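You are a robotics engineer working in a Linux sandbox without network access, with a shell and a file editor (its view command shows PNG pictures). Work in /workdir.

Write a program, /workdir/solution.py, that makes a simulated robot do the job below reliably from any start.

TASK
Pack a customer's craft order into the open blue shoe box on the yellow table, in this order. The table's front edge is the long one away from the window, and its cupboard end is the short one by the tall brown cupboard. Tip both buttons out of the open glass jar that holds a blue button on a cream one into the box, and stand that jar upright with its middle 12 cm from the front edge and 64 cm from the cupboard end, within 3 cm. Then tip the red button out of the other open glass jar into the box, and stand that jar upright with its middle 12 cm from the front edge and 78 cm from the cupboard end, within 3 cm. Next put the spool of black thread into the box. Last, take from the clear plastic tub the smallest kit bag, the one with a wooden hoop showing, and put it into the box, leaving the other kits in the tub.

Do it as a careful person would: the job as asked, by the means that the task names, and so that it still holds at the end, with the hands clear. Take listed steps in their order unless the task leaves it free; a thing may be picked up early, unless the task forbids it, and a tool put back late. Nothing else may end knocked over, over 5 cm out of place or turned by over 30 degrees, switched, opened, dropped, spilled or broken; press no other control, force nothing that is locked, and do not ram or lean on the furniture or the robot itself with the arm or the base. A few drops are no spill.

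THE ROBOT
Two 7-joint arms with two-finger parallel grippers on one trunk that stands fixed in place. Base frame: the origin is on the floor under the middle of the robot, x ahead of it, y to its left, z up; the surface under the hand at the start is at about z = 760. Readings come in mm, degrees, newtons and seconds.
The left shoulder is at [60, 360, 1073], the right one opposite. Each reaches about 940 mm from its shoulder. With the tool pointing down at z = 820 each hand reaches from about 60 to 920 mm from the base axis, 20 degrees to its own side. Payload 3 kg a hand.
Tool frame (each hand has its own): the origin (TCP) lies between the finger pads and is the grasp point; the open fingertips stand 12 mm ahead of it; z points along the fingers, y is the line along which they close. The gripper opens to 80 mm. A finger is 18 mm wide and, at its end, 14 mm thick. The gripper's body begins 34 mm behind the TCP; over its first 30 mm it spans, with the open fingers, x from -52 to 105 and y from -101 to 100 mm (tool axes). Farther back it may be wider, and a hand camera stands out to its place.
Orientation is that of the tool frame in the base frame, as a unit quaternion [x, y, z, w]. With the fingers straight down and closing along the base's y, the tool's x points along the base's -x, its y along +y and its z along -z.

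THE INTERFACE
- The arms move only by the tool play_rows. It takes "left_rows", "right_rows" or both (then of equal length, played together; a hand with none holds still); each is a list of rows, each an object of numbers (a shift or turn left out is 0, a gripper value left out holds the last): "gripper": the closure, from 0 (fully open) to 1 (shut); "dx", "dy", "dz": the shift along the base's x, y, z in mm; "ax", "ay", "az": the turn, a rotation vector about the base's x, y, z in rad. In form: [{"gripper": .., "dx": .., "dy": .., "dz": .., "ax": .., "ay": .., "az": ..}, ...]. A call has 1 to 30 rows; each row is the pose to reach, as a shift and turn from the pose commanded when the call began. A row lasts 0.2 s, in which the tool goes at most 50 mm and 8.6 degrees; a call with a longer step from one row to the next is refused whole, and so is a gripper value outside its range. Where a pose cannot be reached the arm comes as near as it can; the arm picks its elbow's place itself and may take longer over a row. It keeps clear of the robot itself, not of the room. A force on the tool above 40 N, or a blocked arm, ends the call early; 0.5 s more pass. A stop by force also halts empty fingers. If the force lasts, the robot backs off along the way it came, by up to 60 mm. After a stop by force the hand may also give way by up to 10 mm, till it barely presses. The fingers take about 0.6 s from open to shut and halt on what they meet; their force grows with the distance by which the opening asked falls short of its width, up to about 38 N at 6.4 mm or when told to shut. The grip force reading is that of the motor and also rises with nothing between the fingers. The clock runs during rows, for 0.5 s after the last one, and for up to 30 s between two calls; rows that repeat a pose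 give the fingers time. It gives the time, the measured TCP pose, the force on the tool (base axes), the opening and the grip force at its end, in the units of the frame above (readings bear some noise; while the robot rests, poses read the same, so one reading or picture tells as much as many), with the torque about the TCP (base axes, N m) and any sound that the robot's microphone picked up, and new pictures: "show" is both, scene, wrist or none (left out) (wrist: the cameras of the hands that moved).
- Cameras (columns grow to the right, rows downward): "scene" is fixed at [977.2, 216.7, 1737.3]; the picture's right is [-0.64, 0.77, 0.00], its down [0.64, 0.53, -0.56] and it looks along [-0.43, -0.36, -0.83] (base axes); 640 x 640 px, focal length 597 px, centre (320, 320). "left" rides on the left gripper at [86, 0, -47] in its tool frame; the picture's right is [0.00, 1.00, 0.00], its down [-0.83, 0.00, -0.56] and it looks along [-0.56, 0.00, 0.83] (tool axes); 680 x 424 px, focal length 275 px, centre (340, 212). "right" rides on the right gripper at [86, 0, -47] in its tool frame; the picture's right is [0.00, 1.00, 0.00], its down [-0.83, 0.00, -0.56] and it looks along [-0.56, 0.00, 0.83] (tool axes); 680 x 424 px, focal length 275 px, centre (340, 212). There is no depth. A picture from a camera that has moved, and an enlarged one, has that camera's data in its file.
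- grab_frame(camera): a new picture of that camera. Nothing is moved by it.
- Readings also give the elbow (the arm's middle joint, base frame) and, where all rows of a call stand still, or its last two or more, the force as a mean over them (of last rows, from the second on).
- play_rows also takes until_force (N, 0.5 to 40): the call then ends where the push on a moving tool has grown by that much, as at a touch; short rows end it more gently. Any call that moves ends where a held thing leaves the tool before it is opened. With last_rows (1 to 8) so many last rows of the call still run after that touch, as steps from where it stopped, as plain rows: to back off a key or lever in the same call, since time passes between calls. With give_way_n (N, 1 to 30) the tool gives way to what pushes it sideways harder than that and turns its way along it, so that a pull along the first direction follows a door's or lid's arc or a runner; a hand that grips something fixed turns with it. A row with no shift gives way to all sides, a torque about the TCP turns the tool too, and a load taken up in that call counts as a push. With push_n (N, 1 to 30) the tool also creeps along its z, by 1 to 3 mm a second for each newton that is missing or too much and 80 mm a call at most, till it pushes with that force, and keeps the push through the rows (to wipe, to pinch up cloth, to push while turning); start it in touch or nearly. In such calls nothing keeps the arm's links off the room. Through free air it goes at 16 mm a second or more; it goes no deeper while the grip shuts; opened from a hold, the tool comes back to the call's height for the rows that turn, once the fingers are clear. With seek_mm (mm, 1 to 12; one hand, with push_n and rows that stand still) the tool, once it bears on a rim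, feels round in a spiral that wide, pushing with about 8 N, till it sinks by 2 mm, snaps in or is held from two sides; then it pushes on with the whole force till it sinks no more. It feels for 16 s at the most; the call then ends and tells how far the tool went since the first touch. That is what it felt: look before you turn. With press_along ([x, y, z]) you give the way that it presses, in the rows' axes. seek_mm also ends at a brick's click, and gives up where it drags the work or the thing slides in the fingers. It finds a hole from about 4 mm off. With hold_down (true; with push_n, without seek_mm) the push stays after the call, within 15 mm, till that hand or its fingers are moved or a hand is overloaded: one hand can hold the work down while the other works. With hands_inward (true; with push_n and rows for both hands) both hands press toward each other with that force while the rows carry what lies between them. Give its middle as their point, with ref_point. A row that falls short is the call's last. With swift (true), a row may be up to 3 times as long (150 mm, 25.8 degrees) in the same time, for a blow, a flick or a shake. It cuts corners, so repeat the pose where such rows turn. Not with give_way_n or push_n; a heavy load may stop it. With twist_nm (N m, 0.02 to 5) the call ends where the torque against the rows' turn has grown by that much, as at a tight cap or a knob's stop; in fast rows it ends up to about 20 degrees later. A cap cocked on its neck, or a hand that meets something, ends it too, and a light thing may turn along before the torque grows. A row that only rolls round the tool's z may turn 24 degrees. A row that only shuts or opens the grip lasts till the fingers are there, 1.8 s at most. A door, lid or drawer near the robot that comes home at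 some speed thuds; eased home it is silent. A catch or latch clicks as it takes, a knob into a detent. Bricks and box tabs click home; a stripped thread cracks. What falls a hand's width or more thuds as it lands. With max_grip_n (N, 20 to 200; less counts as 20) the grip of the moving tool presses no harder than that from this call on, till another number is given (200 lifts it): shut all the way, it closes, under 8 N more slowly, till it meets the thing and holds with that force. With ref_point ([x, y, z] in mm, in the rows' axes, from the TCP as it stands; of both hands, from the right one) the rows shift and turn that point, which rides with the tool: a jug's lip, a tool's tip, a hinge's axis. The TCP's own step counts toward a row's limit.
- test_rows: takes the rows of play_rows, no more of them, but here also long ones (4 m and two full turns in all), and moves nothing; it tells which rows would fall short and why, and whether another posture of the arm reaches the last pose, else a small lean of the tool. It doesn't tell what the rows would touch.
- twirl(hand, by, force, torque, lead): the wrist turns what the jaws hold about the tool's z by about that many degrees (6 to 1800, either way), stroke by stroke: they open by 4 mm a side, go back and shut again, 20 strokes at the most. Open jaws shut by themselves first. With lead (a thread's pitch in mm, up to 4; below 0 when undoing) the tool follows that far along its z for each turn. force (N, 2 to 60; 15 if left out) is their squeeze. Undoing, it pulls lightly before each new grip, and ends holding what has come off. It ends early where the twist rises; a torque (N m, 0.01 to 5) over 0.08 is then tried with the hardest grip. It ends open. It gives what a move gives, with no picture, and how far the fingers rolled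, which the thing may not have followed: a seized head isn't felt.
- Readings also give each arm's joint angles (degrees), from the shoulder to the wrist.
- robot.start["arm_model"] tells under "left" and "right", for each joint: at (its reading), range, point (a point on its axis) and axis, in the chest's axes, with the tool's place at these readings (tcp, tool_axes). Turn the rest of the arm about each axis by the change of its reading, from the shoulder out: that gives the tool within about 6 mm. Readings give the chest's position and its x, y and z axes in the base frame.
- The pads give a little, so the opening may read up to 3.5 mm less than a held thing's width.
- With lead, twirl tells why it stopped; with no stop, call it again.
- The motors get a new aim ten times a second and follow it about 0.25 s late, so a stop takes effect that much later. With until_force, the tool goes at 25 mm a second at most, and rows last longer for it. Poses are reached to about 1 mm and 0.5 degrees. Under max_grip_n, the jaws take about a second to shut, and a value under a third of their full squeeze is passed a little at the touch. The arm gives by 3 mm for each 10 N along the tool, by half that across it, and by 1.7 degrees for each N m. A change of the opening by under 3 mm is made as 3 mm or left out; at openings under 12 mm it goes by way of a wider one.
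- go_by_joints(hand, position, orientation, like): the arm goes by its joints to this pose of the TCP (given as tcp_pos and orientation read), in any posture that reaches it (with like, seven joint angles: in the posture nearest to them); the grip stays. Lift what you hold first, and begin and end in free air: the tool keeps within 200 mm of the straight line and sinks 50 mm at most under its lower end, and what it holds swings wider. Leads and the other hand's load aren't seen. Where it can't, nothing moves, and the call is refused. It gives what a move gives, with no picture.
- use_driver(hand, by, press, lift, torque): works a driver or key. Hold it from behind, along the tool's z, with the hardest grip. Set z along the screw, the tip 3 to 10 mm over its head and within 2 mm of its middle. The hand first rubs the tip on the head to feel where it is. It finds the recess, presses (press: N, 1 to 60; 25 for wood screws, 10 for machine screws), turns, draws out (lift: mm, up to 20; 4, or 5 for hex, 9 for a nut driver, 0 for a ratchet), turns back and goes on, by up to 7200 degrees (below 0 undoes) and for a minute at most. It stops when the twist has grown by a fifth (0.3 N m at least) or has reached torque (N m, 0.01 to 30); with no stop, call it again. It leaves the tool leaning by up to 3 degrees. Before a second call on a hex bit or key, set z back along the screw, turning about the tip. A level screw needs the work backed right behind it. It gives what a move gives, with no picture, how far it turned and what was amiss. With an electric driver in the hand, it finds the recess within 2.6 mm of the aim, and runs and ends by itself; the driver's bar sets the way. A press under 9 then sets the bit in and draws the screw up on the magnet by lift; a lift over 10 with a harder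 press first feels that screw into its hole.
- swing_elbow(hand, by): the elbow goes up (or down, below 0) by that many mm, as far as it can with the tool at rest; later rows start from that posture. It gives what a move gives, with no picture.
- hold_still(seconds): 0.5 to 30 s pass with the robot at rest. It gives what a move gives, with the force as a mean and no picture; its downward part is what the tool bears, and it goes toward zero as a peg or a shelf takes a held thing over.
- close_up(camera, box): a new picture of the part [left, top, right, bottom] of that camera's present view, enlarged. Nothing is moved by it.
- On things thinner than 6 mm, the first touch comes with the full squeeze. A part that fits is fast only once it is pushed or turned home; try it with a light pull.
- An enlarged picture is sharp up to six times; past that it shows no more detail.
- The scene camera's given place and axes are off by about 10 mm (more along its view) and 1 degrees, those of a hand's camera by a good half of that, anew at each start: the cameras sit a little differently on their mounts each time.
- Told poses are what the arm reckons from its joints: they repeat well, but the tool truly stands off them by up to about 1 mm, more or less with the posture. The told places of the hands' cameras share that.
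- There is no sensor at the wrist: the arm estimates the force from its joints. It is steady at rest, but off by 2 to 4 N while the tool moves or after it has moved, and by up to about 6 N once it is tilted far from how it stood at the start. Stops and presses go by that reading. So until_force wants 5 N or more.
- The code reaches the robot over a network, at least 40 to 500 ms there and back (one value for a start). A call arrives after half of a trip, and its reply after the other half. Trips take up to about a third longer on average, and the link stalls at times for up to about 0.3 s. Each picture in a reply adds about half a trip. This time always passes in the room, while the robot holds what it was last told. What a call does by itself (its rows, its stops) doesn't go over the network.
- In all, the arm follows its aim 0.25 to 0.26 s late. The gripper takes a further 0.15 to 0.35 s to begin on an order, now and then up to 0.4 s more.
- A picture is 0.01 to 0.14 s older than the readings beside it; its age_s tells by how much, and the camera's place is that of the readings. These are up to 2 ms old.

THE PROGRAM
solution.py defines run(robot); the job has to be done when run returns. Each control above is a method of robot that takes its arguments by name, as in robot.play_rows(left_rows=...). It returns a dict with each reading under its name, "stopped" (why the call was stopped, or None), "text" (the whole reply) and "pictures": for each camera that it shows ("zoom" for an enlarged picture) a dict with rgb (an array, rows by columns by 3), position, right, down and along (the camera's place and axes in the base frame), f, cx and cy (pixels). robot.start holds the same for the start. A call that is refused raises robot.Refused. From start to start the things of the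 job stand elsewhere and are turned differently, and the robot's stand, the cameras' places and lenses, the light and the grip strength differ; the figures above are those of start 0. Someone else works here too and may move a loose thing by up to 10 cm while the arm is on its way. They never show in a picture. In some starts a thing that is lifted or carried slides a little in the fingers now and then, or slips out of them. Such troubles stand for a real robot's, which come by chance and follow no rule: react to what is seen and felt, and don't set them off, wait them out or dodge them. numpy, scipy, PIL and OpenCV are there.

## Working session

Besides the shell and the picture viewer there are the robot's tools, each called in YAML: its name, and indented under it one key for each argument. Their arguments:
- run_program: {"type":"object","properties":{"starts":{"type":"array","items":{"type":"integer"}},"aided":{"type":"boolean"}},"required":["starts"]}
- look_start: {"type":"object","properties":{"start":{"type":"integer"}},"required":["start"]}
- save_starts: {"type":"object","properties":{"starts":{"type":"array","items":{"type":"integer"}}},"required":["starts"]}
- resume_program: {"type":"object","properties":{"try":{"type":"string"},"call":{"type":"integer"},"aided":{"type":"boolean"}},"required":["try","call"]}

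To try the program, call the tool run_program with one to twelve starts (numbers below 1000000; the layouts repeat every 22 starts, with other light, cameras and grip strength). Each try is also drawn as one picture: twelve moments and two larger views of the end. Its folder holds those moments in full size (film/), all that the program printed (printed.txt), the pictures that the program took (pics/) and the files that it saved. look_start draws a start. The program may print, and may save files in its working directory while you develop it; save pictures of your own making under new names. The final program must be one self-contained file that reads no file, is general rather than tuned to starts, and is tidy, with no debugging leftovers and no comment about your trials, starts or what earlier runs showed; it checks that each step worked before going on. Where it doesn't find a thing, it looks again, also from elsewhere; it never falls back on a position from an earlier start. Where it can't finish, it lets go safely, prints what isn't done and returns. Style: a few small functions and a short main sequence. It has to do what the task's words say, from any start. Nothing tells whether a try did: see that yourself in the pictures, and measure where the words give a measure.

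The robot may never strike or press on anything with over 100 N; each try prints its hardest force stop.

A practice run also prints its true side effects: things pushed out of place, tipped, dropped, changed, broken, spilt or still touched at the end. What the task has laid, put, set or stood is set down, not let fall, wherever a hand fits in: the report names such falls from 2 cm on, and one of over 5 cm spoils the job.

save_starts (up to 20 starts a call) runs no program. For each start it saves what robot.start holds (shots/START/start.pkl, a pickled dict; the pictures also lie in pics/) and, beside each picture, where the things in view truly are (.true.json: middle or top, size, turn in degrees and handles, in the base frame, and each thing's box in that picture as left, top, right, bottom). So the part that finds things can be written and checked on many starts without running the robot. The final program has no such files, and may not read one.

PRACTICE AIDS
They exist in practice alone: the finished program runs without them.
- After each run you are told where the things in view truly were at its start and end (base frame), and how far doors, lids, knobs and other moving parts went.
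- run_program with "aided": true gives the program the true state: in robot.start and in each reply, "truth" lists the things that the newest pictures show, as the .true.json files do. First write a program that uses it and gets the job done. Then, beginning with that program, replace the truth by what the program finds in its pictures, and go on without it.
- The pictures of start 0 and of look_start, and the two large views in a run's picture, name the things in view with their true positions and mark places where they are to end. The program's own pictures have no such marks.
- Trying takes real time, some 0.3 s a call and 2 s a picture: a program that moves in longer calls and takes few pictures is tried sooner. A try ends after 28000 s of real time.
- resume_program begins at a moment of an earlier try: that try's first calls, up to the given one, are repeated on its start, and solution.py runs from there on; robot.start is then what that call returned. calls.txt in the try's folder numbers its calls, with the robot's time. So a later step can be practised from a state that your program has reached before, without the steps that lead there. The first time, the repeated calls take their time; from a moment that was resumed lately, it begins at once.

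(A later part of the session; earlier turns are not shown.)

View /workdir/v/a.png

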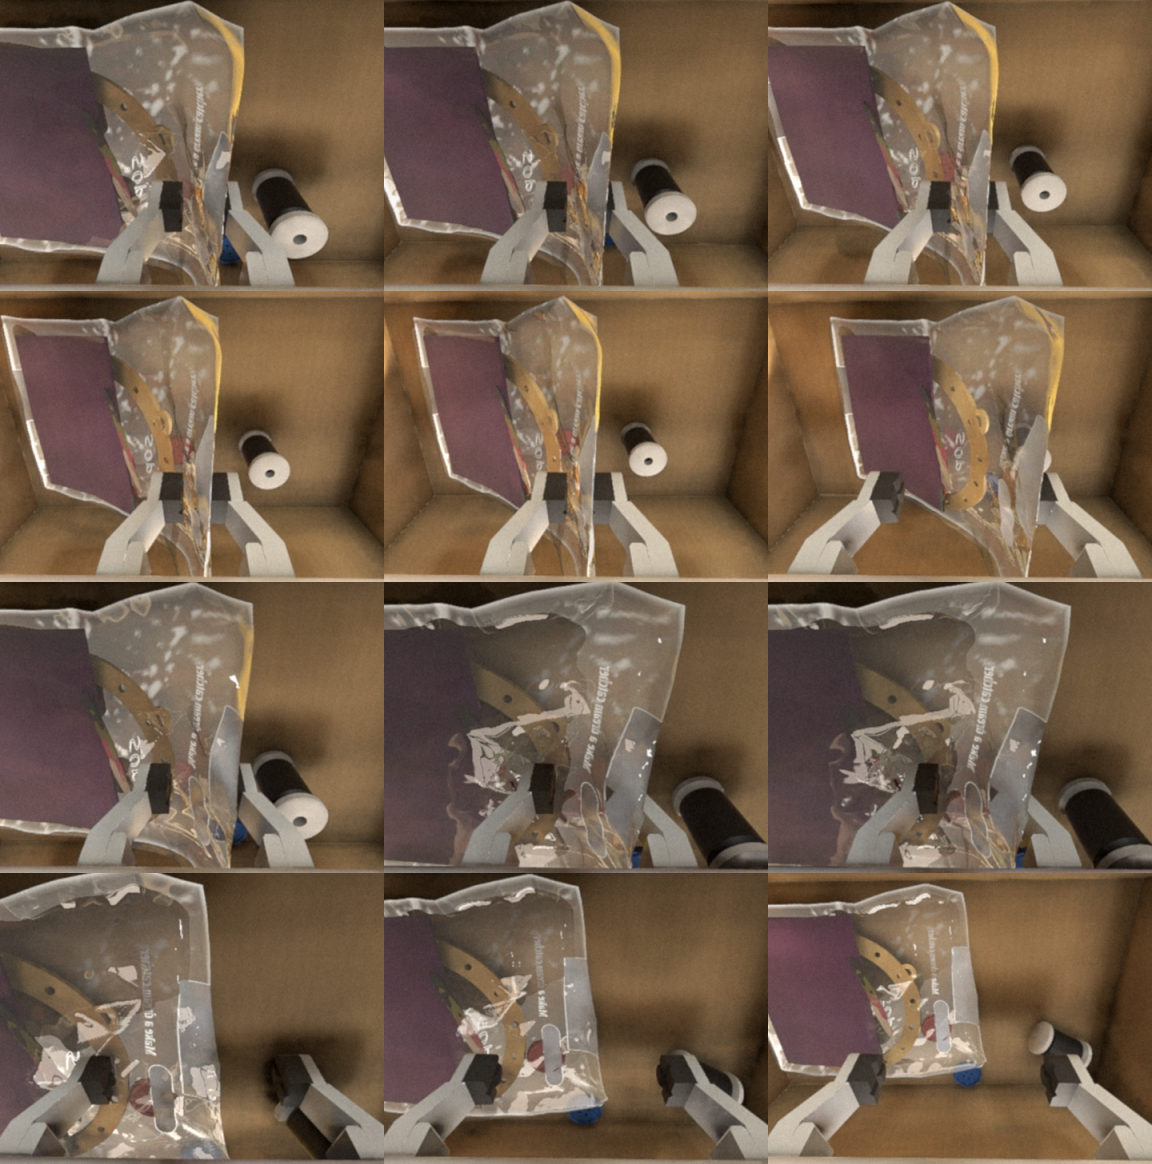

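```bash
cd /workdir && wc -l p_*.py && cat p_job.py
```

```text
    53 p_dev.py
   423 p_job.py
   367 p_job_013.py
   379 p_job_026.py
   399 p_job_030.py
   399 p_job_034.py
   210 p_motion.py
   203 p_motion_034.py
   165 p_motion_v1.py
   149 p_see.py
   131 p_see_013.py
   137 p_see_030.py
   138 p_see_034.py
    92 p_see_v1.py
  3245 total


# ---------------------------------------------------------------- things

class Thing:
    """Something of the job, with the pose (x, y, z, turn, tilt) in which it was seen last.

    Each rest is a way in which it may stand or lie: its model, the least agreement that counts,
    its usual z, turn and tilt, and how far these may differ.
    """

    def __init__(self, name, *rests, radius=0, height=0):
        self.name, self.rests, self.radius, self.height = name, rests, radius, height
        self.rest, self.pose = rests[0], None

    def spot(self, views, near, reach):
        """Searches within reach of a place; a weaker match will do if the thing is unchanged. Rests take two views."""
        fits = []
        for rest in self.rests if len(views) > 1 else [self.rest]:
            model, least, usual, play = rest
            spans = [*np.broadcast_to(reach, 2), *play]
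            pose, score = locate(views, model, [*near[:2], *usual], spans, self.pose)
            fits.append((score / least, rest, pose))
        match, rest, pose = max(fits, key=lambda fit: fit[0])
        if match < (0.5 if rest is self.rest and apart(pose, near) < 15 else 1):
            return False
        self.rest, self.pose = rest, pose
        return True

    def lies(self):
        return self.rest is not self.rests[0]

    def room(self, points):
        aside = np.linalg.norm((points - self.pose[:3])[:, :2], axis=1) - self.radius
        return np.maximum(aside, points[:, 2] - TABLE - self.height).min()


class Box(Thing):
    def __init__(self):
        super().__init__("the box", (BOX, 0.52, (TABLE + 116, 90, 0), (0, 90, 0)))
        self.tried = []

    def room(self, points, inside=False):
        """How far the points keep from the box, or from its walls where they are to be inside."""
        aside = (np.abs((points - self.pose[:3]) @ rot(Z, self.pose[3]))[:, :2] - [156, 96]).max(1)
        return np.maximum(-aside - 4 if inside else aside, points[:, 2] - self.pose[2]).min()

    def has(self, thing):
        return self.room(at(thing.pose, TABLE)[None], inside=True) > 0


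class Jar(Thing):
    """Glass is hard to see: a jar is found by its top button, and then by the bright ring round its neck."""

    def __init__(self, name, *colours):
        super().__init__(name, (RING, 0.65, (TABLE + 72, 0, 0), (0, 0, 0)),
                         (LYING_JAR, 0.62, (TABLE + 33, 0, 90), (0, 180, 0)), radius=33, height=88)
        tops = TABLE + 1.5 + 5 * np.arange(len(colours), 0, -1)
        self.contents = self.buttons = [Thing(f"the {colour} button", (BUTTON[colour], 1.2, (top, 0, 0), (0, 0, 0)))
                                        for colour, top in zip(colours, tops)]
        self.top = None

    def spot(self, views, near, reach):
        self.top = next((button for button in self.contents if button.spot(views, near, reach)), None)
        if self.top and super().spot(views, self.top.pose, 25):
            return True
        return self.pose is not None and super().spot(views, near, 105)


class Bench:
    """The two arms and the things that they work on."""

    def __init__(self, robot):
        self.left, self.right = self.arms = Arm(robot, "left"), Arm(robot, "right")
        self.front = Thing("the table's front edge", (EDGE, 0.55, (TABLE, 0, 0), (0, 15, 0)))
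        self.end = Thing("the table's cupboard end", (EDGE, 0.55, (TABLE, 90, 0), (0, 15, 0)))
        self.box, self.jars = Box(), (Jar("the first jar", "blue", "cream"), Jar("the second jar", "red"))
        self.spool = Thing("the spool", (SPOOL, 0.72, (TABLE + 21, 0, 0), (0, 0, 0)),
                           (LYING_SPOOL, 0.75, (TABLE + 14, 90, 90), (0, 90, 0)), radius=14, height=43)
        self.kit = Thing("the kit with the hoop", (HOOP, 0.42, (TABLE + 76, 0, 87), (5, 20, 20)),
                         (HOOP, 0.36, (TABLE + 35, 90, 0), (25, 90, 40)),
                         (BACKING, 0.7, (TABLE + 25, 0, 0), (0, 0, 0)))

    def other(self, arm):
        return self.right if arm is self.left else self.left

    def mark(self, from_front, from_end):
        inward, along, _ = rot(Z, self.front.pose[3]).T
        corner = self.front.pose[:3] + along * (along @ (self.end.pose - self.front.pose)[:3])
        return corner + from_front * inward + from_end * along

    def room(self, pose, gap, target):
        """How far a hand in this pose keeps from the things other than its target."""
        points = pose[0] + hand_points(gap) @ pose[1].T
        return min(thing.room(points) for thing in (self.box, self.spool, *self.jars) if thing is not target)


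def scan(arm, swing):
    """Views of the arm's half of the table, which also serve to calibrate its camera."""
    pictures = [arm.robot.start["pictures"][arm.side]]
    for x, y, azimuth, lean in ((580, 280, 45, 15), (750, 200, 0, 38), (610, 180, -50, 25), (540, 380, -45, 12)):
        arm.travel(*view_pose((x, arm.sign * y, TABLE), arm.sign * azimuth + swing, lean, 430 + 2 * abs(swing)))
        pictures.append(arm.picture())
    arm.balance = cloth_balance(pictures)
    arm.mount = mount_error(pictures, arm.balance)
    return [View(picture, arm.mount, arm.balance) for picture in pictures[1:]]


def survey(bench):
    """Searches all that the arms can reach, again from elsewhere while something is missing."""
    missing = {thing: ((650, 0), (300, 550)) for thing in (bench.box, *bench.jars, bench.spool, bench.kit)}
    missing |= {bench.front: ((400, 200), (200, 0)), bench.end: ((560, -550), (0, 300))}
    for swing in (0, 20, -20):
        views = scan(bench.right, swing) + scan(bench.left, swing)
        missing = {thing: area for thing, area in missing.items() if not thing.spot(views, *area)}
        if not missing:
            return
    raise Trouble("not found: " + ", ".join(thing.name for thing in missing))


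def find(arm, thing, azimuths, lean, distance):
    """Looks at the thing along these azimuths; where it isn't seen, from other sides and from farther off."""
    for swing, scale in ((0, 1), (-25, 1.5), (-25, 1), (25, 2), (25, 1)):
        views = []
        for azimuth in azimuths:
            if arm.reaches(pose := view_pose(thing.pose[:3], azimuth + swing, lean, distance * scale)):
                arm.travel(*pose)
                views += arm.look()
        if len(views) == len(azimuths) and thing.spot(views, thing.pose, 130 * scale) and scale == 1:
            return views
    raise Trouble(f"{thing.name} is not to be seen")


def confirm(arm, thing, tolerance, reach=120):
    """Makes sure, just before it matters, that nobody has moved the thing."""
    before = thing.pose
    if not thing.spot(arm.look(), before, reach) or apart(before, thing.pose) > tolerance:
        raise Trouble(f"{thing.name} is not where it was")


def stand_by(arm, box):
    """Takes the idle hand out of the way, to a place from which it watches the box."""
    find(arm, box, [-70 * arm.sign], 48, 660)


def choose(arm, options):
    """The best of these (merit, pose) that the arm reaches, also from above."""
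    for _, (position, axes) in sorted(options, key=lambda option: -option[0]):
        if arm.reaches((position, axes), (at(position, CLEAR), axes)):
            return position, axes
    raise Trouble(f"the {arm.side} hand cannot get there")


# ---------------------------------------------------------------- jars

def find_jar(arm, jar):
    return find(arm, jar, arm.bearing(jar.pose) + np.array([25, -20]), 38, 260)


def neck_hold(bench, jar, place, views=()):
    """A hold on the neck of a jar at this place that leaves the hand room, with its camera over bare cloth."""
    options = []
    for azimuth in range(-125, -39, 5):
        axes = slant(azimuth + 180, -70) if jar.lies() else slant(azimuth, 50)
        pose = at(place, TABLE + 83) - 2 * heading(azimuth), axes
        under = at(place, TABLE) + block((-150, -70), (-25, 25), (0, 0)) @ rot(Z, azimuth).T
        bare = sum(view.sample("cloth", under[None]).mean() for view in views)
        if (room := bench.room(pose, 80, jar)) > -5:
            options.append((min(room, 20) + 5 * bare - abs(azimuth + 75) / 10, pose))
    return choose(bench.left, options)


def take_jar(bench, jar, views):
    arm = bench.left
    position, axes = neck_hold(bench, jar, jar.pose, views)
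    arm.travel(at(position - 75 * axes[:, 2], CLEAR), axes)
    for back in (60, 0):
        arm.move((position - back * axes[:, 2], axes), step=20)
        if jar.top:
            confirm(arm, jar.top, 15)
    arm.seize(jar, 48, 62)
    arm.move((at(position, CLEAR), axes), step=30)


def take_fallen_jar(bench, jar, goal):
    """Takes a lying jar by the neck from above, and turns it up far enough to settle on its foot."""
    arm, turn = bench.left, jar.pose[3]
    neck = jar.pose[:3] + 37 * heading(turn) + 2 * Z
    holds = [(-abs(lean - 12), (neck, slant(turn + 180, lean))) for lean in range(-10, 31, 10)]
    _, axes = choose(arm, [hold for hold in holds if bench.room(hold[1], 80, jar) > 0])
    arm.travel(at(neck, CLEAR), axes)
    arm.move((neck, axes), step=15)
    arm.seize(jar, 48, 62)
    arm.travel(at(goal, CLEAR), neck_hold(bench, jar, goal)[1])


def tipped(roll):
    """Tool axes that tip a held jar so that its weight never twists it between the pads."""
    lean = np.degrees(np.arctan2(np.tan(np.radians(50)), np.cos(np.radians(roll))))
    return slant(-100, min(lean, 100)) @ rot(Z, -roll)


def pour(bench, jar):
    """Tips the jar over the box, and rocks it until something has been heard to land."""
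    arm, spot = bench.left, at(bench.box.pose, CLEAR) - 55 * heading(bench.box.pose[3])

    def roll(*angles):
        arm.move(*[(spot, tipped(angle)) for angle in angles], step=35)

    roll(0, 30, 60)
    confirm(bench.right, bench.box, 15)
    roll(80, 100)
    for _ in range(3):
        if not arm.thuds:
            roll(130, 160, 160, 160, 160)
    roll(130, 100, 80, 60, 30, 0)
    if not arm.thuds and not jar.top:
        raise Trouble(f"no button was seen in {jar.name} or heard to land")
    jar.contents = []


def stand_jar(bench, jar, goal):
    arm = bench.left
    position, axes = neck_hold(bench, jar, goal)
    arm.move((at(position, CLEAR), axes), step=35)
    arm.set_down(position, axes, 80)
    arm.move((arm.position - 60 * axes[:, 2], axes), step=20)
    views = find_jar(arm, jar)
    jar.contents = jar.contents or [button for button in jar.buttons if button.spot(views, jar.pose, 20)]
    if jar.contents or jar.lies() or apart(jar.pose, goal) > 15:
        raise Trouble(f"{jar.name} is not yet empty and upright in its place")


def empty_jar(bench, jar, from_front, from_end):
    arm, goal = bench.left, bench.mark(from_front, from_end)
    stand_by(bench.right, bench.box)
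    if not arm.holds():
        arm.grip(80)
        views = find_jar(arm, jar)
        if jar.lies():
            take_fallen_jar(bench, jar, goal)
        else:
            take_jar(bench, jar, views)
    if jar.contents and not jar.lies():
        pour(bench, jar)
    stand_jar(bench, jar, goal)


# ---------------------------------------------------------------- spool

def find_spool(arm, spool):
    find(arm, spool, arm.bearing(spool.pose) + np.array([25, -25]), 36, 300)


def take_spool(bench, arm):
    spool = bench.spool
    arm.grip(64)
    bearing = arm.bearing(spool.pose)
    azimuths = spool.pose[3] + np.array([0, 180]) if spool.lies() else bearing + np.arange(0, 360, 15)
    options = []
    for azimuth, lean in itertools.product(azimuths, range(-40, 31, 10)):
        pose = spool.pose[:3] + 5 * Z, slant(azimuth, lean)
        if (room := bench.room(pose, 64, spool)) > 0:
            options.append((min(room, 20) - abs(lean) / 2 + 3 * heading(azimuth) @ heading(bearing), pose))
    position, axes = choose(arm, options)
    arm.travel(at(position, CLEAR), axes)
    arm.move((position + 45 * Z, axes), step=30)
    confirm(arm, spool, 7, reach=16)
    arm.move((position, axes), step=15)
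    arm.seize(spool, 10, 34)
    arm.move((at(position, CLEAR), axes), step=30)


def spool_place(bench, arm):
    """A pose low in the box, towards the end that the kit leaves free, with the spool as it stood."""
    box, (source, held) = bench.box, arm.source
    turn, held_lean, hand = box.pose[3], -np.degrees(np.arcsin(held[2, 0])), hand_points(60)
    options = []
    for azimuth, lean, aside in itertools.product((turn - 90, turn + 90), range(-30, 21, 10), range(-56, 57, 4)):
        position = at(box.pose, source[2] + 4) + 50 * heading(turn) + aside * heading(azimuth)
        axes = rot(heading(turn - 90), 14) @ slant(azimuth, lean)
        if (room := box.room(position + hand @ axes.T, inside=True)) > 3:
            fresh = min([30] + [apart(position, tried) for tried in box.tried])
            merit = room + fresh - abs(lean - held_lean) / 4 - abs(aside) / 50 + np.cos(np.radians(azimuth))
            options.append((merit, (position, axes)))
    return choose(arm, options)


def pack_spool(bench):
    box, spool = bench.box, bench.spool
    arm = min(bench.arms, key=lambda arm: (not arm.holds(), apart(arm.linkage.points[0], spool.pose)))
    stand_by(bench.other(arm), box)
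    if not arm.holds():
        find_spool(arm, spool)
        if box.has(spool):
            return
        take_spool(bench, arm)
    find(arm, box, [arm.bearing(box.pose)], 34, 400)
    position, axes = spool_place(bench, arm)
    arm.travel(at(position, CLEAR), axes)
    arm.move((at(position, box.pose[2] + 45), axes), step=25)
    confirm(bench.other(arm), box, 15)
    box.tried.append(position)
    arm.set_down(position, axes, 60)
    find_spool(arm, spool)
    if not box.has(spool):
        raise Trouble("the spool is not in the box")


# ---------------------------------------------------------------- kit

def find_kit(arm, kit):
    find(arm, kit, [-35, 20], 55, 280)


def tip_kit(arm, kit):
    """Draws the bag's top edge forward with the fingertips, so that a finger fits in behind it."""
    frame = rot(Z, kit.pose[3])
    way = [(kit.pose[:3] + frame @ [behind, -6, above], frame @ slant(0, 0))
           for behind, above in ((-45, 170), (21, 150), (21, 110), (-29, 110), (-29, 170))]
    arm.grip(20)
    arm.travel(*way[0])
    confirm(arm, kit, 12)
    arm.move(*way[1:], step=8)


def take_kit(arm, kit):
    """Pinches the bag above its hoop, with the hand leaning away from the other kits."""
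    if kit.pose[4] > 87:
        tip_kit(arm, kit)
        find_kit(arm, kit)
    if not 45 < kit.pose[4] <= 87:
        raise Trouble("the kit does not stand free")
    frame = rot(Z, kit.pose[3])

    def pose(behind, above, lean):
        return kit.pose[:3] + frame @ [behind, -6, above], frame @ rot(Y, -lean) @ slant(90, 0)

    top = 5 - 90 * np.cos(np.radians(kit.pose[4]))
    arm.grip(60)
    arm.travel(*pose(top - 40, 220, 20))
    arm.move(pose(top - 18, 145, 20))
    arm.move(pose(top, 90, 20), step=10)
    arm.seize(kit, 0.5, 8)
    arm.move(pose(8, 140, 12), pose(10, TABLE + 325 - kit.pose[2], 0), step=20)


def lay_kit(bench):
    """Lowers the bag into the box edge on, lays it on its face and draws the finger out from under its top."""
    arm, box = bench.right, bench.box

    def pose(along, height, lean=0, trail=0, twist=0):
        position = at(box.pose, TABLE + height) + rot(Z, box.pose[3]) @ [along, -0.4 * lean, 0]
        return position, rot(Z, box.pose[3] + twist) @ rot(Y, trail) @ slant(-90, -lean)

    arm.rise(TABLE + 325)
    arm.move(pose(-30, 325, twist=55), step=20)
    confirm(bench.left, box, 15)
    arc = [pose(147 * np.sin(angle) - 140, 17 + 147 * np.cos(angle), 10.4 * angle, 21 * (1.35 - angle))
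           for angle in np.linspace(0.3, 1.35, 7)]
    arm.move(pose(-30, 205, twist=55), pose(-70, 200, trail=22), pose(-95, 185, trail=22), *arc, step=20)
    arm.grip(50)
    arm.move(pose(10, 63, 14), step=10)
    arm.grip(80)
    arm.move(pose(42, 63, 14), pose(42, 63, 14), pose(42, 140, 14), step=10)
    bench.kit.pose = np.r_[pose(-80, 20)[0], box.pose[3], 0]


def pack_kit(bench):
    arm, box, kit = bench.right, bench.box, bench.kit
    stand_by(bench.left, box)
    if not arm.holds():
        find_kit(arm, kit)
        if box.has(kit):
            return
        take_kit(arm, kit)
    lay_kit(bench)
    find(arm, kit, [-20, 20], 15, 380)
    if not box.has(kit):
        raise Trouble("the kit is not in the box")


# ---------------------------------------------------------------- the job

def persist(bench, step, *arguments):
    """Does a step; after a mishap it frees the hands and takes the step up again."""
    for _ in range(5):
        try:
            return step(bench, *arguments)
        except (Trouble, bench.left.robot.Refused) as trouble:
            print("Mishap:", trouble)
            for arm in bench.arms:
                arm.recover()
    raise Trouble


def withdraw(arm):
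    """Puts back what the hand still holds, and lifts it clear of the table."""
    try:
        if arm.holds():
            position, axes = arm.source
            arm.move((at(position, max(arm.position[2], CLEAR)), axes))
            arm.set_down(position, axes, min(arm.gap + 30, 80))
        arm.travel(np.array([480, 330 * arm.sign, TABLE + 420]), slant(0, 0))
    except (Trouble, arm.robot.Refused) as trouble:
        print("Mishap:", trouble)


def run(robot):
    bench = Bench(robot)
    steps = [("finding the things", survey),
             ("emptying and standing the first jar", empty_jar, bench.jars[0], 120, 640),
             ("emptying and standing the second jar", empty_jar, bench.jars[1], 120, 780),
             ("packing the spool", pack_spool),
             ("packing the kit", pack_kit)]
    try:
        while steps:
            persist(bench, *steps[0][1:])
            print("Done:", steps.pop(0)[0])
    except Trouble:
        print("Not done:", "; ".join(step[0] for step in steps))
    for arm in bench.arms:
        withdraw(arm)
```

```bash
cd /workdir && cat p_motion.py p_dev.py && cat mk16.py e16.py sh16.py e10.py chk.py
```

```text
"""Packs the craft order into the shoe box. Lengths are in mm and angles in degrees, in the base frame."""
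import itertools

import cv2
import numpy as np
from scipy.optimize import differential_evolution, least_squares
from scipy.spatial.transform import Rotation

TABLE = 760.0
CLEAR = TABLE + 225
X, Y, Z = np.eye(3)
EYE = np.array([86.0, 0.0, -47.0])
LENS = np.array([[0, -0.8277, -0.5612], [1, 0, 0], [0, -0.5612, 0.8277]])


class Trouble(Exception):
    """A step went wrong; it may be tried again after a new look."""


# ---------------------------------------------------------------- geometry

def rot(axis, angle):
    return Rotation.from_rotvec(np.radians(angle) * axis / np.linalg.norm(axis)).as_matrix()


def heading(azimuth):
    return rot(Z, azimuth)[:, 0]


def at(point, z):
    return np.array([point[0], point[1], z], float)


def apart(a, b):
    return np.hypot(a[0] - b[0], a[1] - b[1])


def slant(azimuth, lean):
    """Tool axes leaning from straight down towards the azimuth; above 0 the camera is on the low side."""
    return rot(Z, azimuth) @ rot(Y, 180 - lean)


def view_pose(target, azimuth, lean, distance):
    """Tool pose whose camera sees the target from this distance, leaning so far from straight down."""
    axes = slant(azimuth, lean - 34)
    return np.asarray(target, float) - axes @ (distance * LENS[:, 2] + EYE), axes


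def block(*spans):
    ticks = [np.linspace(a, b, int(abs(b - a) // 14) + 2) for a, b in spans]
    return np.stack(np.meshgrid(*ticks), -1).reshape(-1, 3)


def hand_points(gap):
    """The gripper, its camera and the wrist, with their way in, as points in the tool frame."""
    wrist = block((-50, 50), (-50, 50), (-100, -260))
    parts = [block((-22, 22), (-101, 101), (-34, -48)), block((-31, 31), (-102, 102), (-50, -160)),
             block((-52, -30), (-20, 20), (-36, -70)), block((78, 110), (-17, 17), (-50, -146)),
             block((30, 80), (-8, 8), (-75, -100)), wrist[np.hypot(wrist[:, 0], wrist[:, 1]) < 56]]
    for side in (-1, 1):
        parts.append(block((-9, 9), (side * gap / 2, side * (gap / 2 + 14)), (12, -8)))
        parts.append(block((-10, 10), (side * gap / 2, side * (gap / 2 + 26)), (-20, -34)))
    return np.vstack(parts)


# ---------------------------------------------------------------- arms

class Linkage:
    """One arm's joints, to choose postures that stay well inside their ranges."""

    def __init__(self, start, side):
        model, chest = start["arm_model"][side], np.array(start["chest position"])
        self.zero, self.tool = np.array(model["at"]), np.array(model["tool_axes"]).T
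        self.low, self.high = np.array(model["range"]).T
        self.points, self.tcp = model["point"] + chest, model["tcp"] + chest
        self.axes = model["axis"] / np.linalg.norm(model["axis"], axis=1, keepdims=True)

    def forward(self, joints):
        turn, shift, points, axes = np.eye(3)[None], np.zeros((len(joints), 3)), [], []
        for point, axis, angle in zip(self.points, self.axes, np.radians(joints - self.zero).T):
            points.append(turn @ point + shift)
            turn = turn @ Rotation.from_rotvec(np.outer(angle, axis)).as_matrix()
            axes.append(turn @ axis)
            shift = points[-1] - turn @ point
        return turn @ self.tcp + shift, turn @ self.tool, np.stack(points, 1), np.stack(axes, 1)

    def posture(self, position, tool, near):
        """Joint angles for the pose with the elbow high, or None where it is out of reach."""
        seeds = itertools.product((-40, 0, 40), [35], (-30, 0, 30), [110], (-110, 0, 110), [60], (-160, -45, 70))
        joints = np.array([near, *seeds], float)
        for _ in range(30):
            tcp, turn, points, axes = self.forward(joints)
            miss = np.hstack([(position - tcp) / 300, Rotation.from_matrix(tool @ turn.mT).as_rotvec()])
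            rates = np.concatenate([np.cross(axes, tcp[:, None] - points) / 300, axes], 2)
            step = np.degrees(rates @ np.linalg.solve(rates.mT @ rates + 1e-3 * np.eye(6), miss[..., None]))[..., 0]
            step /= np.maximum(1, np.abs(step).max(1, keepdims=True) / 25)
            joints = np.clip(joints + step, self.low + [8, 8, 8, 32, 8, 8, 8], self.high - 8)
        margin = np.minimum(joints - self.low, self.high - joints).min(1)
        merit = np.minimum(margin, 30) + points[:, 3, 2] / 8 - np.abs(joints - near).mean(1) / 4
        merit[np.linalg.norm(miss, axis=1) > 0.004] = -np.inf
        return joints[np.argmax(merit)] if np.isfinite(merit.max()) else None


class Arm:
    def __init__(self, robot, side):
        self.robot, self.side, self.linkage = robot, side, Linkage(robot.start, side)
        self.sign = 1 if side == "left" else -1
        self.mount, self.balance, self.thuds = np.zeros(6), 0.0, 0
        self.load = self.source = None
        self.read(robot.start)

    def read(self, reply):
        self.position = np.array(reply[self.side + "_tcp_pos"])
        self.axes = Rotation.from_quat(reply[self.side + "_orientation"]).as_matrix()
        self.gap, self.joints = reply[self.side + "_finger_gap"], np.array(reply[self.side + "_joint angles"])
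        self.thuds += reply["text"].count("thud")
        if self.load:
            self.load.pose = np.r_[self.position[:2], self.load.pose[2:]]
        return reply["stopped"]

    def picture(self):
        return self.robot.grab_frame(camera=self.side)["pictures"][self.side]

    def look(self):
        return [View(self.picture(), self.mount, self.balance)]

    def bearing(self, point):
        return np.degrees(np.arctan2(*(point[:3] - self.linkage.points[0])[1::-1]))

    def reaches(self, *poses):
        return all(self.linkage.posture(*pose, self.joints) is not None for pose in poses)

    def play(self, poses, gap=None, **options):
        changes = [(*(position - self.position), *Rotation.from_matrix(axes @ self.axes.T).as_rotvec())
                   for position, axes in poses]
        rows = [dict(zip(("dx", "dy", "dz", "ax", "ay", "az"), map(float, change))) for change in changes]
        if gap is not None:
            rows[0]["gripper"] = 1 - gap / 80
        return self.read(self.robot.play_rows(**{self.side + "_rows": rows}, **options))

    def glide(self, *way, step=40, **options):
        """Goes straight from pose to pose; returns why it stopped early, if it did."""
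        poses = []
        for (p, a), (q, b) in itertools.pairwise([(self.position, self.axes), *way]):
            turn = Rotation.from_matrix(b @ a.T).as_rotvec()
            count = int(max(np.linalg.norm(q - p) / step, np.degrees(np.linalg.norm(turn)) / 8)) + 1
            poses += [(p + (q - p) * t, Rotation.from_rotvec(turn * t).as_matrix() @ a)
                      for t in np.arange(1, count + 1) / count]
        for first in range(0, len(poses), 30):
            if stopped := self.play(poses[first:first + 30], **options):
                return stopped

    def move(self, *way, **options):
        stopped = self.glide(*way, **options)
        position, axes = way[-1]
        off = np.degrees(Rotation.from_matrix(axes @ self.axes.T).magnitude())
        if stopped or np.linalg.norm(position - self.position) > 6 or off > 5:
            raise Trouble(stopped or f"the {self.side} hand fell short")

    def rise(self, height=CLEAR):
        if self.position[2] < height - 40:
            self.glide((at(self.position, height), self.axes), step=25)

    def travel(self, position, axes):
        """Goes through free air into a good posture."""
        joints = self.linkage.posture(position, axes, self.joints)
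        if joints is None:
            raise Trouble(f"the {self.side} hand cannot reach there")
        self.rise()
        try:
            stopped = self.read(self.robot.go_by_joints(
                hand=self.side, position=position.tolist(), like=joints.tolist(),
                orientation=Rotation.from_matrix(axes).as_quat().tolist()))
        except self.robot.Refused:
            return self.move((position, axes))
        if stopped:
            raise Trouble(stopped)

    def grip(self, gap):
        self.load = None
        if abs(gap - self.gap) > 2:
            self.read(self.robot.play_rows(**{self.side + "_rows": [{"gripper": 1 - gap / 80}]}))

    def seize(self, thing, thinnest, thickest):
        """Shuts the fingers, and opens them again unless they hold something of this width."""
        opening = min(self.gap, 80)
        self.grip(0)
        if not thinnest < self.gap < thickest:
            self.grip(opening)
            raise Trouble("the fingers did not get a proper hold")
        self.load, self.source, self.thuds = thing, (self.position, self.axes), 0

    def holds(self):
        return self.load is not None and self.gap > 0.5

    def recover(self):
        """Lets the fingers come to rest, opens them if they prove empty, and lifts the hand."""
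        self.read(self.robot.hold_still(seconds=0.5))
        if not self.holds():
            self.grip(max(self.gap, 40))
        self.rise()

    def set_down(self, position, axes, opening):
        """Lowers the load till it stands, at about this pose; the fingers sink a little as they open, to unhook."""
        self.move((position + 35 * Z, axes), step=25)
        self.glide((position - 12 * Z, axes), step=5, until_force=6)
        if self.position[2] > position[2] + 22:
            raise Trouble("something lies in the way")
        self.play([(self.position - 2 * Z, self.axes)], opening)
        self.grip(opening)

# ---- dev hooks
import pickle, sys
KEYS = {'the box': 'shoe box', 'jar': 'tall jam jar', 'button': 'coat button', 'spool': 'thread spool', 'hoop': 'dream catcher kit'}
VERBOSE = []
def note(*a):
    VERBOSE.append(' '.join(map(str, a))); open('log.txt', 'w').write('\n'.join(VERBOSE) + '\n')
class Spy:
    def __init__(s, robot):
        s.robot, s.start, s.Refused, s.n, s.last = robot, robot.start, robot.Refused, 0, robot.start
        Spy.truth = robot.start.get('truth') or []; Spy.all = list(Spy.truth)
        pickle.dump(robot.start, open('00_start.pkl', 'wb'))
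    def __getattr__(s, name):
        def call(**kw):
            s.n += 1
            f = sys._getframe(1); names = []
            while f and len(names) < 6:
                if f.f_code.co_name not in ('play', 'glide', 'move', 'travel', 'grip', 'look', 'picture', 'call', 'roll', '<genexpr>', '<lambda>'): names.append(f.f_code.co_name)
                f = f.f_back
            who = '-'.join(n for n in names[:2][::-1] if n != 'persist')
            try: r = getattr(s.robot, name)(**kw)
            except s.Refused as e:
                note(f'#{s.n} {who} {name} REFUSED {e}'); raise
            if name in ('grab_frame', 'close_up'):
                cam = kw['camera']; T = Spy.truth = r.get('truth') or []; Spy.all += T; side = cam if cam != 'scene' else 'left'; q = s.last
                p, A = np.array(q[side + '_tcp_pos']), Rotation.from_quat(q[side + '_orientation']).as_matrix()
                pickle.dump(dict(pic=r['pictures'][cam if name == 'grab_frame' else 'zoom'], cam=cam, p=p, R=A, gap=q[side + '_finger_gap'], truth=T, mount=ARMS[side].mount, balance=ARMS[side].balance), open(f'{s.n:03d}_{who}.pkl', 'wb'))
                seen = [f"{t['name'].split()[-1]}{[int(x) for x in t['centre']]}".replace(' ', '') + (f"t{t['tilt']}" if t.get('tilt') else '') for t in T if 'centre' in t and any(k in t['name'] for k in ('shoe box', 'jam jar', 'coat button', 'thread spool', 'dream'))]
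                seen, s.seen = [x for x in seen if x not in s.__dict__.get('seen', set())], s.__dict__.get('seen', set()) | set(seen)
                note(f'#{s.n} {who} look {cam}', *seen)
            elif name != 'test_rows':
                s.last = r; h = kw.get('hand') or ('right' if 'right_rows' in kw else 'left')
                note(f"#{s.n} {who} {name[:4]} {h[0]} t={r['time_s']} p={[round(x) for x in r[h + '_tcp_pos']]} Fz={r[h + '_contact_force'][2]} gap={r[h + '_finger_gap']}/{r[h + '_grip_force']} q={[int(x) for x in r[h + '_joint angles']]}".replace(', ', ','), (r['stopped'] or '')[:100], *[l for l in r['text'].split('\n') if 'heard' in l])
            return r
        return call
_locate, _init, _print, ARMS = locate, Arm.__init__, print, {}
def init(self, robot, side): _init(self, robot, side); ARMS[side] = self
Arm.__init__ = init
def print(*a): note('>>', *a); _print(*a)
def locate(views, model, *a):
    pose, score = _locate(views, model, *a)
    name = getattr(sys._getframe(1).f_locals.get('self'), 'name', '?'); key = next((v for k, v in KEYS.items() if k in name), None)
    T = [t for t in (Spy.all if len(views) > 1 else Spy.truth) if t['name'] == key]; err = ''
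    if T:
        t = min(T, key=lambda t: apart(t['centre'], pose)); err = f"err={(pose[:2] - t['centre'][:2]).round().astype(int).tolist()}" + (f" dyaw={pose[3] - t['yaw'] % 180:.1f}" if 'box' in name else '')
    if 'table' in name:
        T = [t for t in Spy.all if t['name'] == 'yellow table']; k = int('end' in name)
        if T: err = f"err={pose[k] - T[0]['top'][k] + (160, 860)[k]:.0f} turn={pose[3]:.1f}"
    note(f'    SPOT {name} {pose.round().astype(int).tolist()} s={score:.2f} {err}'.replace(', ', ','))
    return pose, score
_run = run
def run(robot):
    _run(Spy(robot))
import sys
head=open('e16.py').read().split("    shot(robot, 0)")[0]
body=''.join(f"    {s}; shot(robot, 0)\n" for s in sys.argv[1:])
open('solution.py','w').write(''.join(open(f).read() for f in('p_motion.py','p_see.py','p_job.py','m_tmp.py'))+head+body+open('p_dev.py').read())
def shot(robot, tag):
    robot.grab_frame(camera='right')
def run(robot):
    S = pickle.load(open('/workdir/runs/037_start107/00_start.pkl', 'rb')) if False else None
    robot.start.setdefault('arm_model', MODEL); robot.start.setdefault('chest position', [0, 0, 1073])
    arm = Arm(robot, 'right'); left = Arm(robot, 'left'); B = np.array([528, -131, 876, 89.7, 0])
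    def pose(along, height, lean=0, trail=0, twist=0):
        position = at(B, TABLE + height) + rot(Z, B[3]) @ [along, -0.4 * lean, 0]
        return position, rot(Z, B[3] + twist) @ rot(Y, trail) @ slant(-90, -lean)
    shot(robot, 0)
    arm.grip(50); shot(robot, 1)
    arm.move(pose(10, 63, 14), step=10); shot(robot, 2)
    arm.grip(80); shot(robot, 3)
    arm.move(pose(42, 63, 14), pose(42, 63, 14), step=10); shot(robot, 4)
    arm.move(pose(42, 100, 14), step=10); shot(robot, 5)
    arm.move(pose(42, 140, 14), step=10); shot(robot, 6)
    arm.rise(); shot(robot, 7)
from dv2 import *
import sys
r=runs(sys.argv[1])[0]; S=shots(r,'')
for d in S: print(d['name'],d['p'].round(),d['gap'],[t['centre'] for t in things(d,'dream catcher kit')+things(d,'thread spool')])
mont([d['pic']['rgb'][60:424,100:580] for d in S],'v/a.png',3,.8)
def run(robot):
    bench = Bench(robot); survey(bench); arm, L = bench.right, bench.left
    try:
        stand_by(L, bench.box)
        find_kit(arm, bench.kit)
        take_kit(arm, bench.kit)
        move = arm.move
        def move2(*way, **k):
            if len(way) < 8: return move(*way, **k)
            for part in (way[:1], way[1:2], way[2:4], way[4:]): move(*part, **k); arm.picture()
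        arm.move = move2
        lay_kit(bench); arm.picture()
    except Trouble as e: print(e)
import sys,glob,re
for r in sorted(glob.glob(f'/workdir/runs/{sys.argv[1]}_*'),key=lambda r:int(r.split('start')[1])):
    L=open(r+'/log.txt').read().split('\n'); print(r.split('/')[-1], [l[3:90] for l in L if l.startswith('>>') and 'Done:' not in l])
```

```bash
cd /workdir && cat p_see.py
```

```text
# ---------------------------------------------------------------- seeing

# Limits of yellowness, warmth and lightness (see View.tones), once the cloth has been balanced to CLOTH.
CLOTH = (0.59, 0.92, 0.0)
COLOURS = {"cloth": ((0.33, 9), (0.3, 9), (-9, 9)), "card": ((-0.14, 0.3), (0.33, 9), (-9, 9)),
           "blue": ((-9, 9), (-9, -0.15), (-1.7, 9)), "red": ((-9, -0.25), (0.45, 9), (-1.1, 9)),
           "white": ((-0.2, 0.25), (-0.25, 0.35), (-0.15, 9)), "black": ((-0.45, 9), (-0.3, 1.05), (-9, -0.95)),
           "wood": ((-0.06, 0.33), (0.33, 9), (-0.9, 9)), "cream": ((-0.2, 0.3), (-0.1, 0.55), (-0.7, 9)),
           "purple": ((-9, -0.4), (-0.1, 0.42), (-9, 9))}
# Mixes of these tones by which a pixel may stand out, and the width of its surroundings.
CONTRASTS = {"gold": ((-21.6, 9.6, 0), 4), "dark": ((0, 0, -6), 4), "glass": ((9, -4, -5), 30)}


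class View:
    """A picture with its camera's corrected place."""

    def __init__(self, picture, mount=np.zeros(6), balance=0.0):
        axes = np.column_stack([picture["right"], picture["down"], picture["along"]])
        self.eye = picture["position"] + axes @ mount[:3]
        self.axes = axes @ Rotation.from_rotvec(mount[3:] / 300).as_matrix()
        self.focal, self.middle = picture["f"], np.array([picture["cx"], picture["cy"]]) - 0.5
        self.rgb, self.balance, self.cues = picture["rgb"], balance, {}

    def rays(self, pixels):
        return np.column_stack([(pixels - self.middle) / self.focal, np.ones(len(pixels))]) @ self.axes.T

    def on_table(self, pixels):
        rays = self.rays(pixels)
        return self.eye + rays * (TABLE - self.eye[2]) / rays[:, 2:]

    def pixels(self, points):
        seen = (points - self.eye) @ self.axes
        return seen[..., :2] / np.maximum(seen[..., 2:], 1e-3) * self.focal + self.middle

    def tones(self):
        red, green, blue = cv2.split(np.log(cv2.GaussianBlur(self.rgb.astype(np.float32), (0, 0), 0.7) + 4))
        return np.dstack([2.2 * green - 1.2 * red - blue, red - blue, green]) - np.float32(self.balance)

    def cue(self, name):
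        """For each pixel, how well it matches a colour, stands out, or shows cloth that no glass dulls."""
        if name in self.cues:
            return self.cues[name]
        if name in COLOURS:
            tones, (low, high) = self.tones(), np.float32(COLOURS[name]).T
            cue = np.clip(0.5 + np.minimum(tones - low, high - tones) / 0.2, 0, 1).prod(2)
        elif name in CONTRASTS:
            tone = self.tones() @ np.float32(CONTRASTS[name][0])
            cue = np.tanh(tone - cv2.GaussianBlur(tone, (0, 0), CONTRASTS[name][1]))
        else:
            cue = self.cue("cloth") * np.minimum(1 - cv2.GaussianBlur(self.cue("glass"), (0, 0), 2), 1)
        return self.cues.setdefault(name, cue)

    def sample(self, name, points):
        return cv2.remap(self.cue(name), np.float32(self.pixels(points)), None, cv2.INTER_LINEAR,
                         borderMode=cv2.BORDER_REPLICATE)


def circles(radii, z=0, count=24):
    turns = np.linspace(0, 2 * np.pi, count, endpoint=False)
    return np.vstack([np.column_stack([r * np.cos(turns), r * np.sin(turns), np.full(count, z)]) for r in radii])


def frames(*margins):
    square = block((-35, 35), (-21, 21), (0, 0))[::2] / [35, 21, 1]
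    ends, sides = square[np.abs(square[:, 0]) == 1] * [1, 0.9, 0], square[np.abs(square[:, 1]) == 1] * [0.9, 1, 0]
    return np.vstack([np.vstack([ends, sides]) * [152 + margin, 92 + margin, 0] for margin in margins])


def lines(*margins):
    return np.vstack([block((margin, margin), (-140, 140), (0, 0))[::2] for margin in margins])


# A model lists points about a thing's middle, with the cue that speaks for (+) or against (-) it there.
BOX = [("card", 0.7, frames(-3, -7, -15, -40)), ("blue", -0.7, frames(-3, -7, -15)),
       ("card", -0.7, frames(3, 7, 15, 40)), ("blue", 0.7, frames(3, 7, 15))]
RING = [("gold", 1, circles([28.7], count=72)), ("gold", -1, circles([23, 34], count=48))]
HALF_RING, HALF_BORDER = (ring[ring[:, 0] >= 0] for ring in (circles([28.7], 28, 48), circles([23, 34], 28, 32)))
LYING_JAR = [("dark", 0.5, HALF_RING), ("dark", -0.5, HALF_BORDER),
             ("gold", 0.5, HALF_RING * [-1, 1, 1]), ("gold", -0.5, HALF_BORDER * [-1, 1, 1]),
             ("bare", -1, np.vstack([circles([22], z, 8) for z in (13, -7, -27)])),
             ("bare", 0.7, np.vstack([block((0, 0), (y, y), (18, -38)) for y in (-44, 44)] + [circles([14], -62, 4)]))]
BUTTON = {colour: [(colour, 1, circles([5, 10], count=12)), (colour, -1.5, circles([19, 26], count=12)),
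                   ("cloth", 1, circles([22, 34], count=12)), ("cloth", -1, circles([8], count=12))]
          for colour in ("blue", "cream", "red")}
SPOOL = [("white", 0.5, circles([7, 11], 21, 12)), ("white", -0.5, circles([17, 21], 21, 12)),
         ("black", 0.5, block((-6, 6), (-6, 6), (-12, 0))), ("black", -0.5, circles([26], -6, 16)),
         ("cloth", 0.3, circles([32], 0, 16)), ("cloth", -0.3, circles([5], 0, 8))]
THREAD = block((-10, -10), (-5, 5), (-11, 11))
FLANGES = np.vstack([block((-12, -12), (-4, 4), (z, z)) for z in (-20, 20)])
BESIDE = np.vstack([block((0, 0), (y, y), (-14, 14)) for y in (-22, 22)])
LYING_SPOOL = [("black", 0.5, THREAD), ("black", -0.5, np.vstack([FLANGES, FLANGES * [1, 1, 1.4], BESIDE])),
               ("white", 0.5, FLANGES), ("white", -0.5, np.vstack([THREAD, BESIDE])),
               ("cloth", 0.3, BESIDE), ("cloth", -0.3, np.vstack([THREAD, FLANGES]))]
HOOP = [("wood", 1, circles([54.5, 59, 64], count=36)), ("wood", -1, circles([42, 49.5, 69], count=36))]
BACKING = [("purple", 1, circles([10, 22, 34], count=12)), ("purple", -1, circles([90]))]
EDGE = [("cloth", 1, lines(1.5, 5, 12, 30)), ("cloth", -1, lines(-1.5, -5, -12, -40, -100))]


def agreement(views, model, poses):
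    """How well the model fits at each pose (x, y, z, turn, tilt), in the two pictures that show it best."""
    turned, scores = Rotation.from_euler("ZY", poses[:, 3:], degrees=True).as_matrix().mT, 0
    for cue, weight, points in model:
        placed = points @ turned + poses[:, None, :3]
        scores += weight * np.array([view.sample(cue, placed).mean(1) for view in views])
    return np.sort(scores, 0)[-2:].mean(0)


def locate(views, model, guess, spans, last=None):
    """The pose that fits best within the spans round the guess, and its agreement; the last pose is tried too."""
    low, high = np.subtract(guess, spans), np.add(guess, spans)
    batches = np.random.default_rng(0).uniform(low, high, (8 + 7 * len(views), 1000, 5))
    if last is not None:
        batches[0, 0] = np.clip(last, low, high)
    order = np.argsort(-np.concatenate([agreement(views, model, poses) for poses in batches]))
    best = differential_evolution(
        lambda poses: -agreement(views, model, poses.T), list(zip(low, high)), maxiter=60, tol=0.003, seed=0,
        init=np.vstack(batches)[order[:60]], recombination=0.9, mutation=(0.2, 0.9),
        polish=False, vectorized=True, updating="deferred")
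    return best.x, -best.fun


def cloth_balance(pictures):
    tones = np.vstack([View(picture).tones()[::4, ::4].reshape(-1, 3) for picture in pictures])
    return np.median(tones[(tones[:, 0] > 0.3) & (tones[:, 1] > 0.5)], 0) - CLOTH


def mount_error(pictures, balance):
    """The shift and turn of a hand's camera that makes the cloth's weave coincide in all its pictures."""
    sift, features, pairs = cv2.SIFT_create(3000, contrastThreshold=0.01), [], []
    for picture in pictures:
        cloth = np.uint8(View(picture, balance=balance).cue("cloth") > 0.5)
        keys, looks = sift.detectAndCompute(cv2.cvtColor(picture["rgb"], cv2.COLOR_RGB2GRAY), cloth)
        if len(keys) > 10:
            features.append((picture, np.array([key.pt for key in keys]) - 0.25, looks))
    for (one, spots, looks), (two, other_spots, other_looks) in itertools.combinations(features, 2):
        same = np.array([(a.queryIdx, a.trainIdx) for a, b in cv2.BFMatcher().knnMatch(looks, other_looks, k=2)
                         if a.distance < 0.8 * b.distance], int).reshape(-1, 2)
        pairs.append((one, spots[same[:, 0]], two, other_spots[same[:, 1]]))

    def misfit(mount):
        return np.concatenate([mount / 20] + [(View(one, mount).on_table(a) - View(two, mount).on_table(b)).ravel()
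                                              for one, a, two, b in pairs])

    mount = np.zeros(6)
    for scale in (5, 1.5, 0.5):
        mount = least_squares(misfit, mount, loss="cauchy", f_scale=scale).x
    return mount
```

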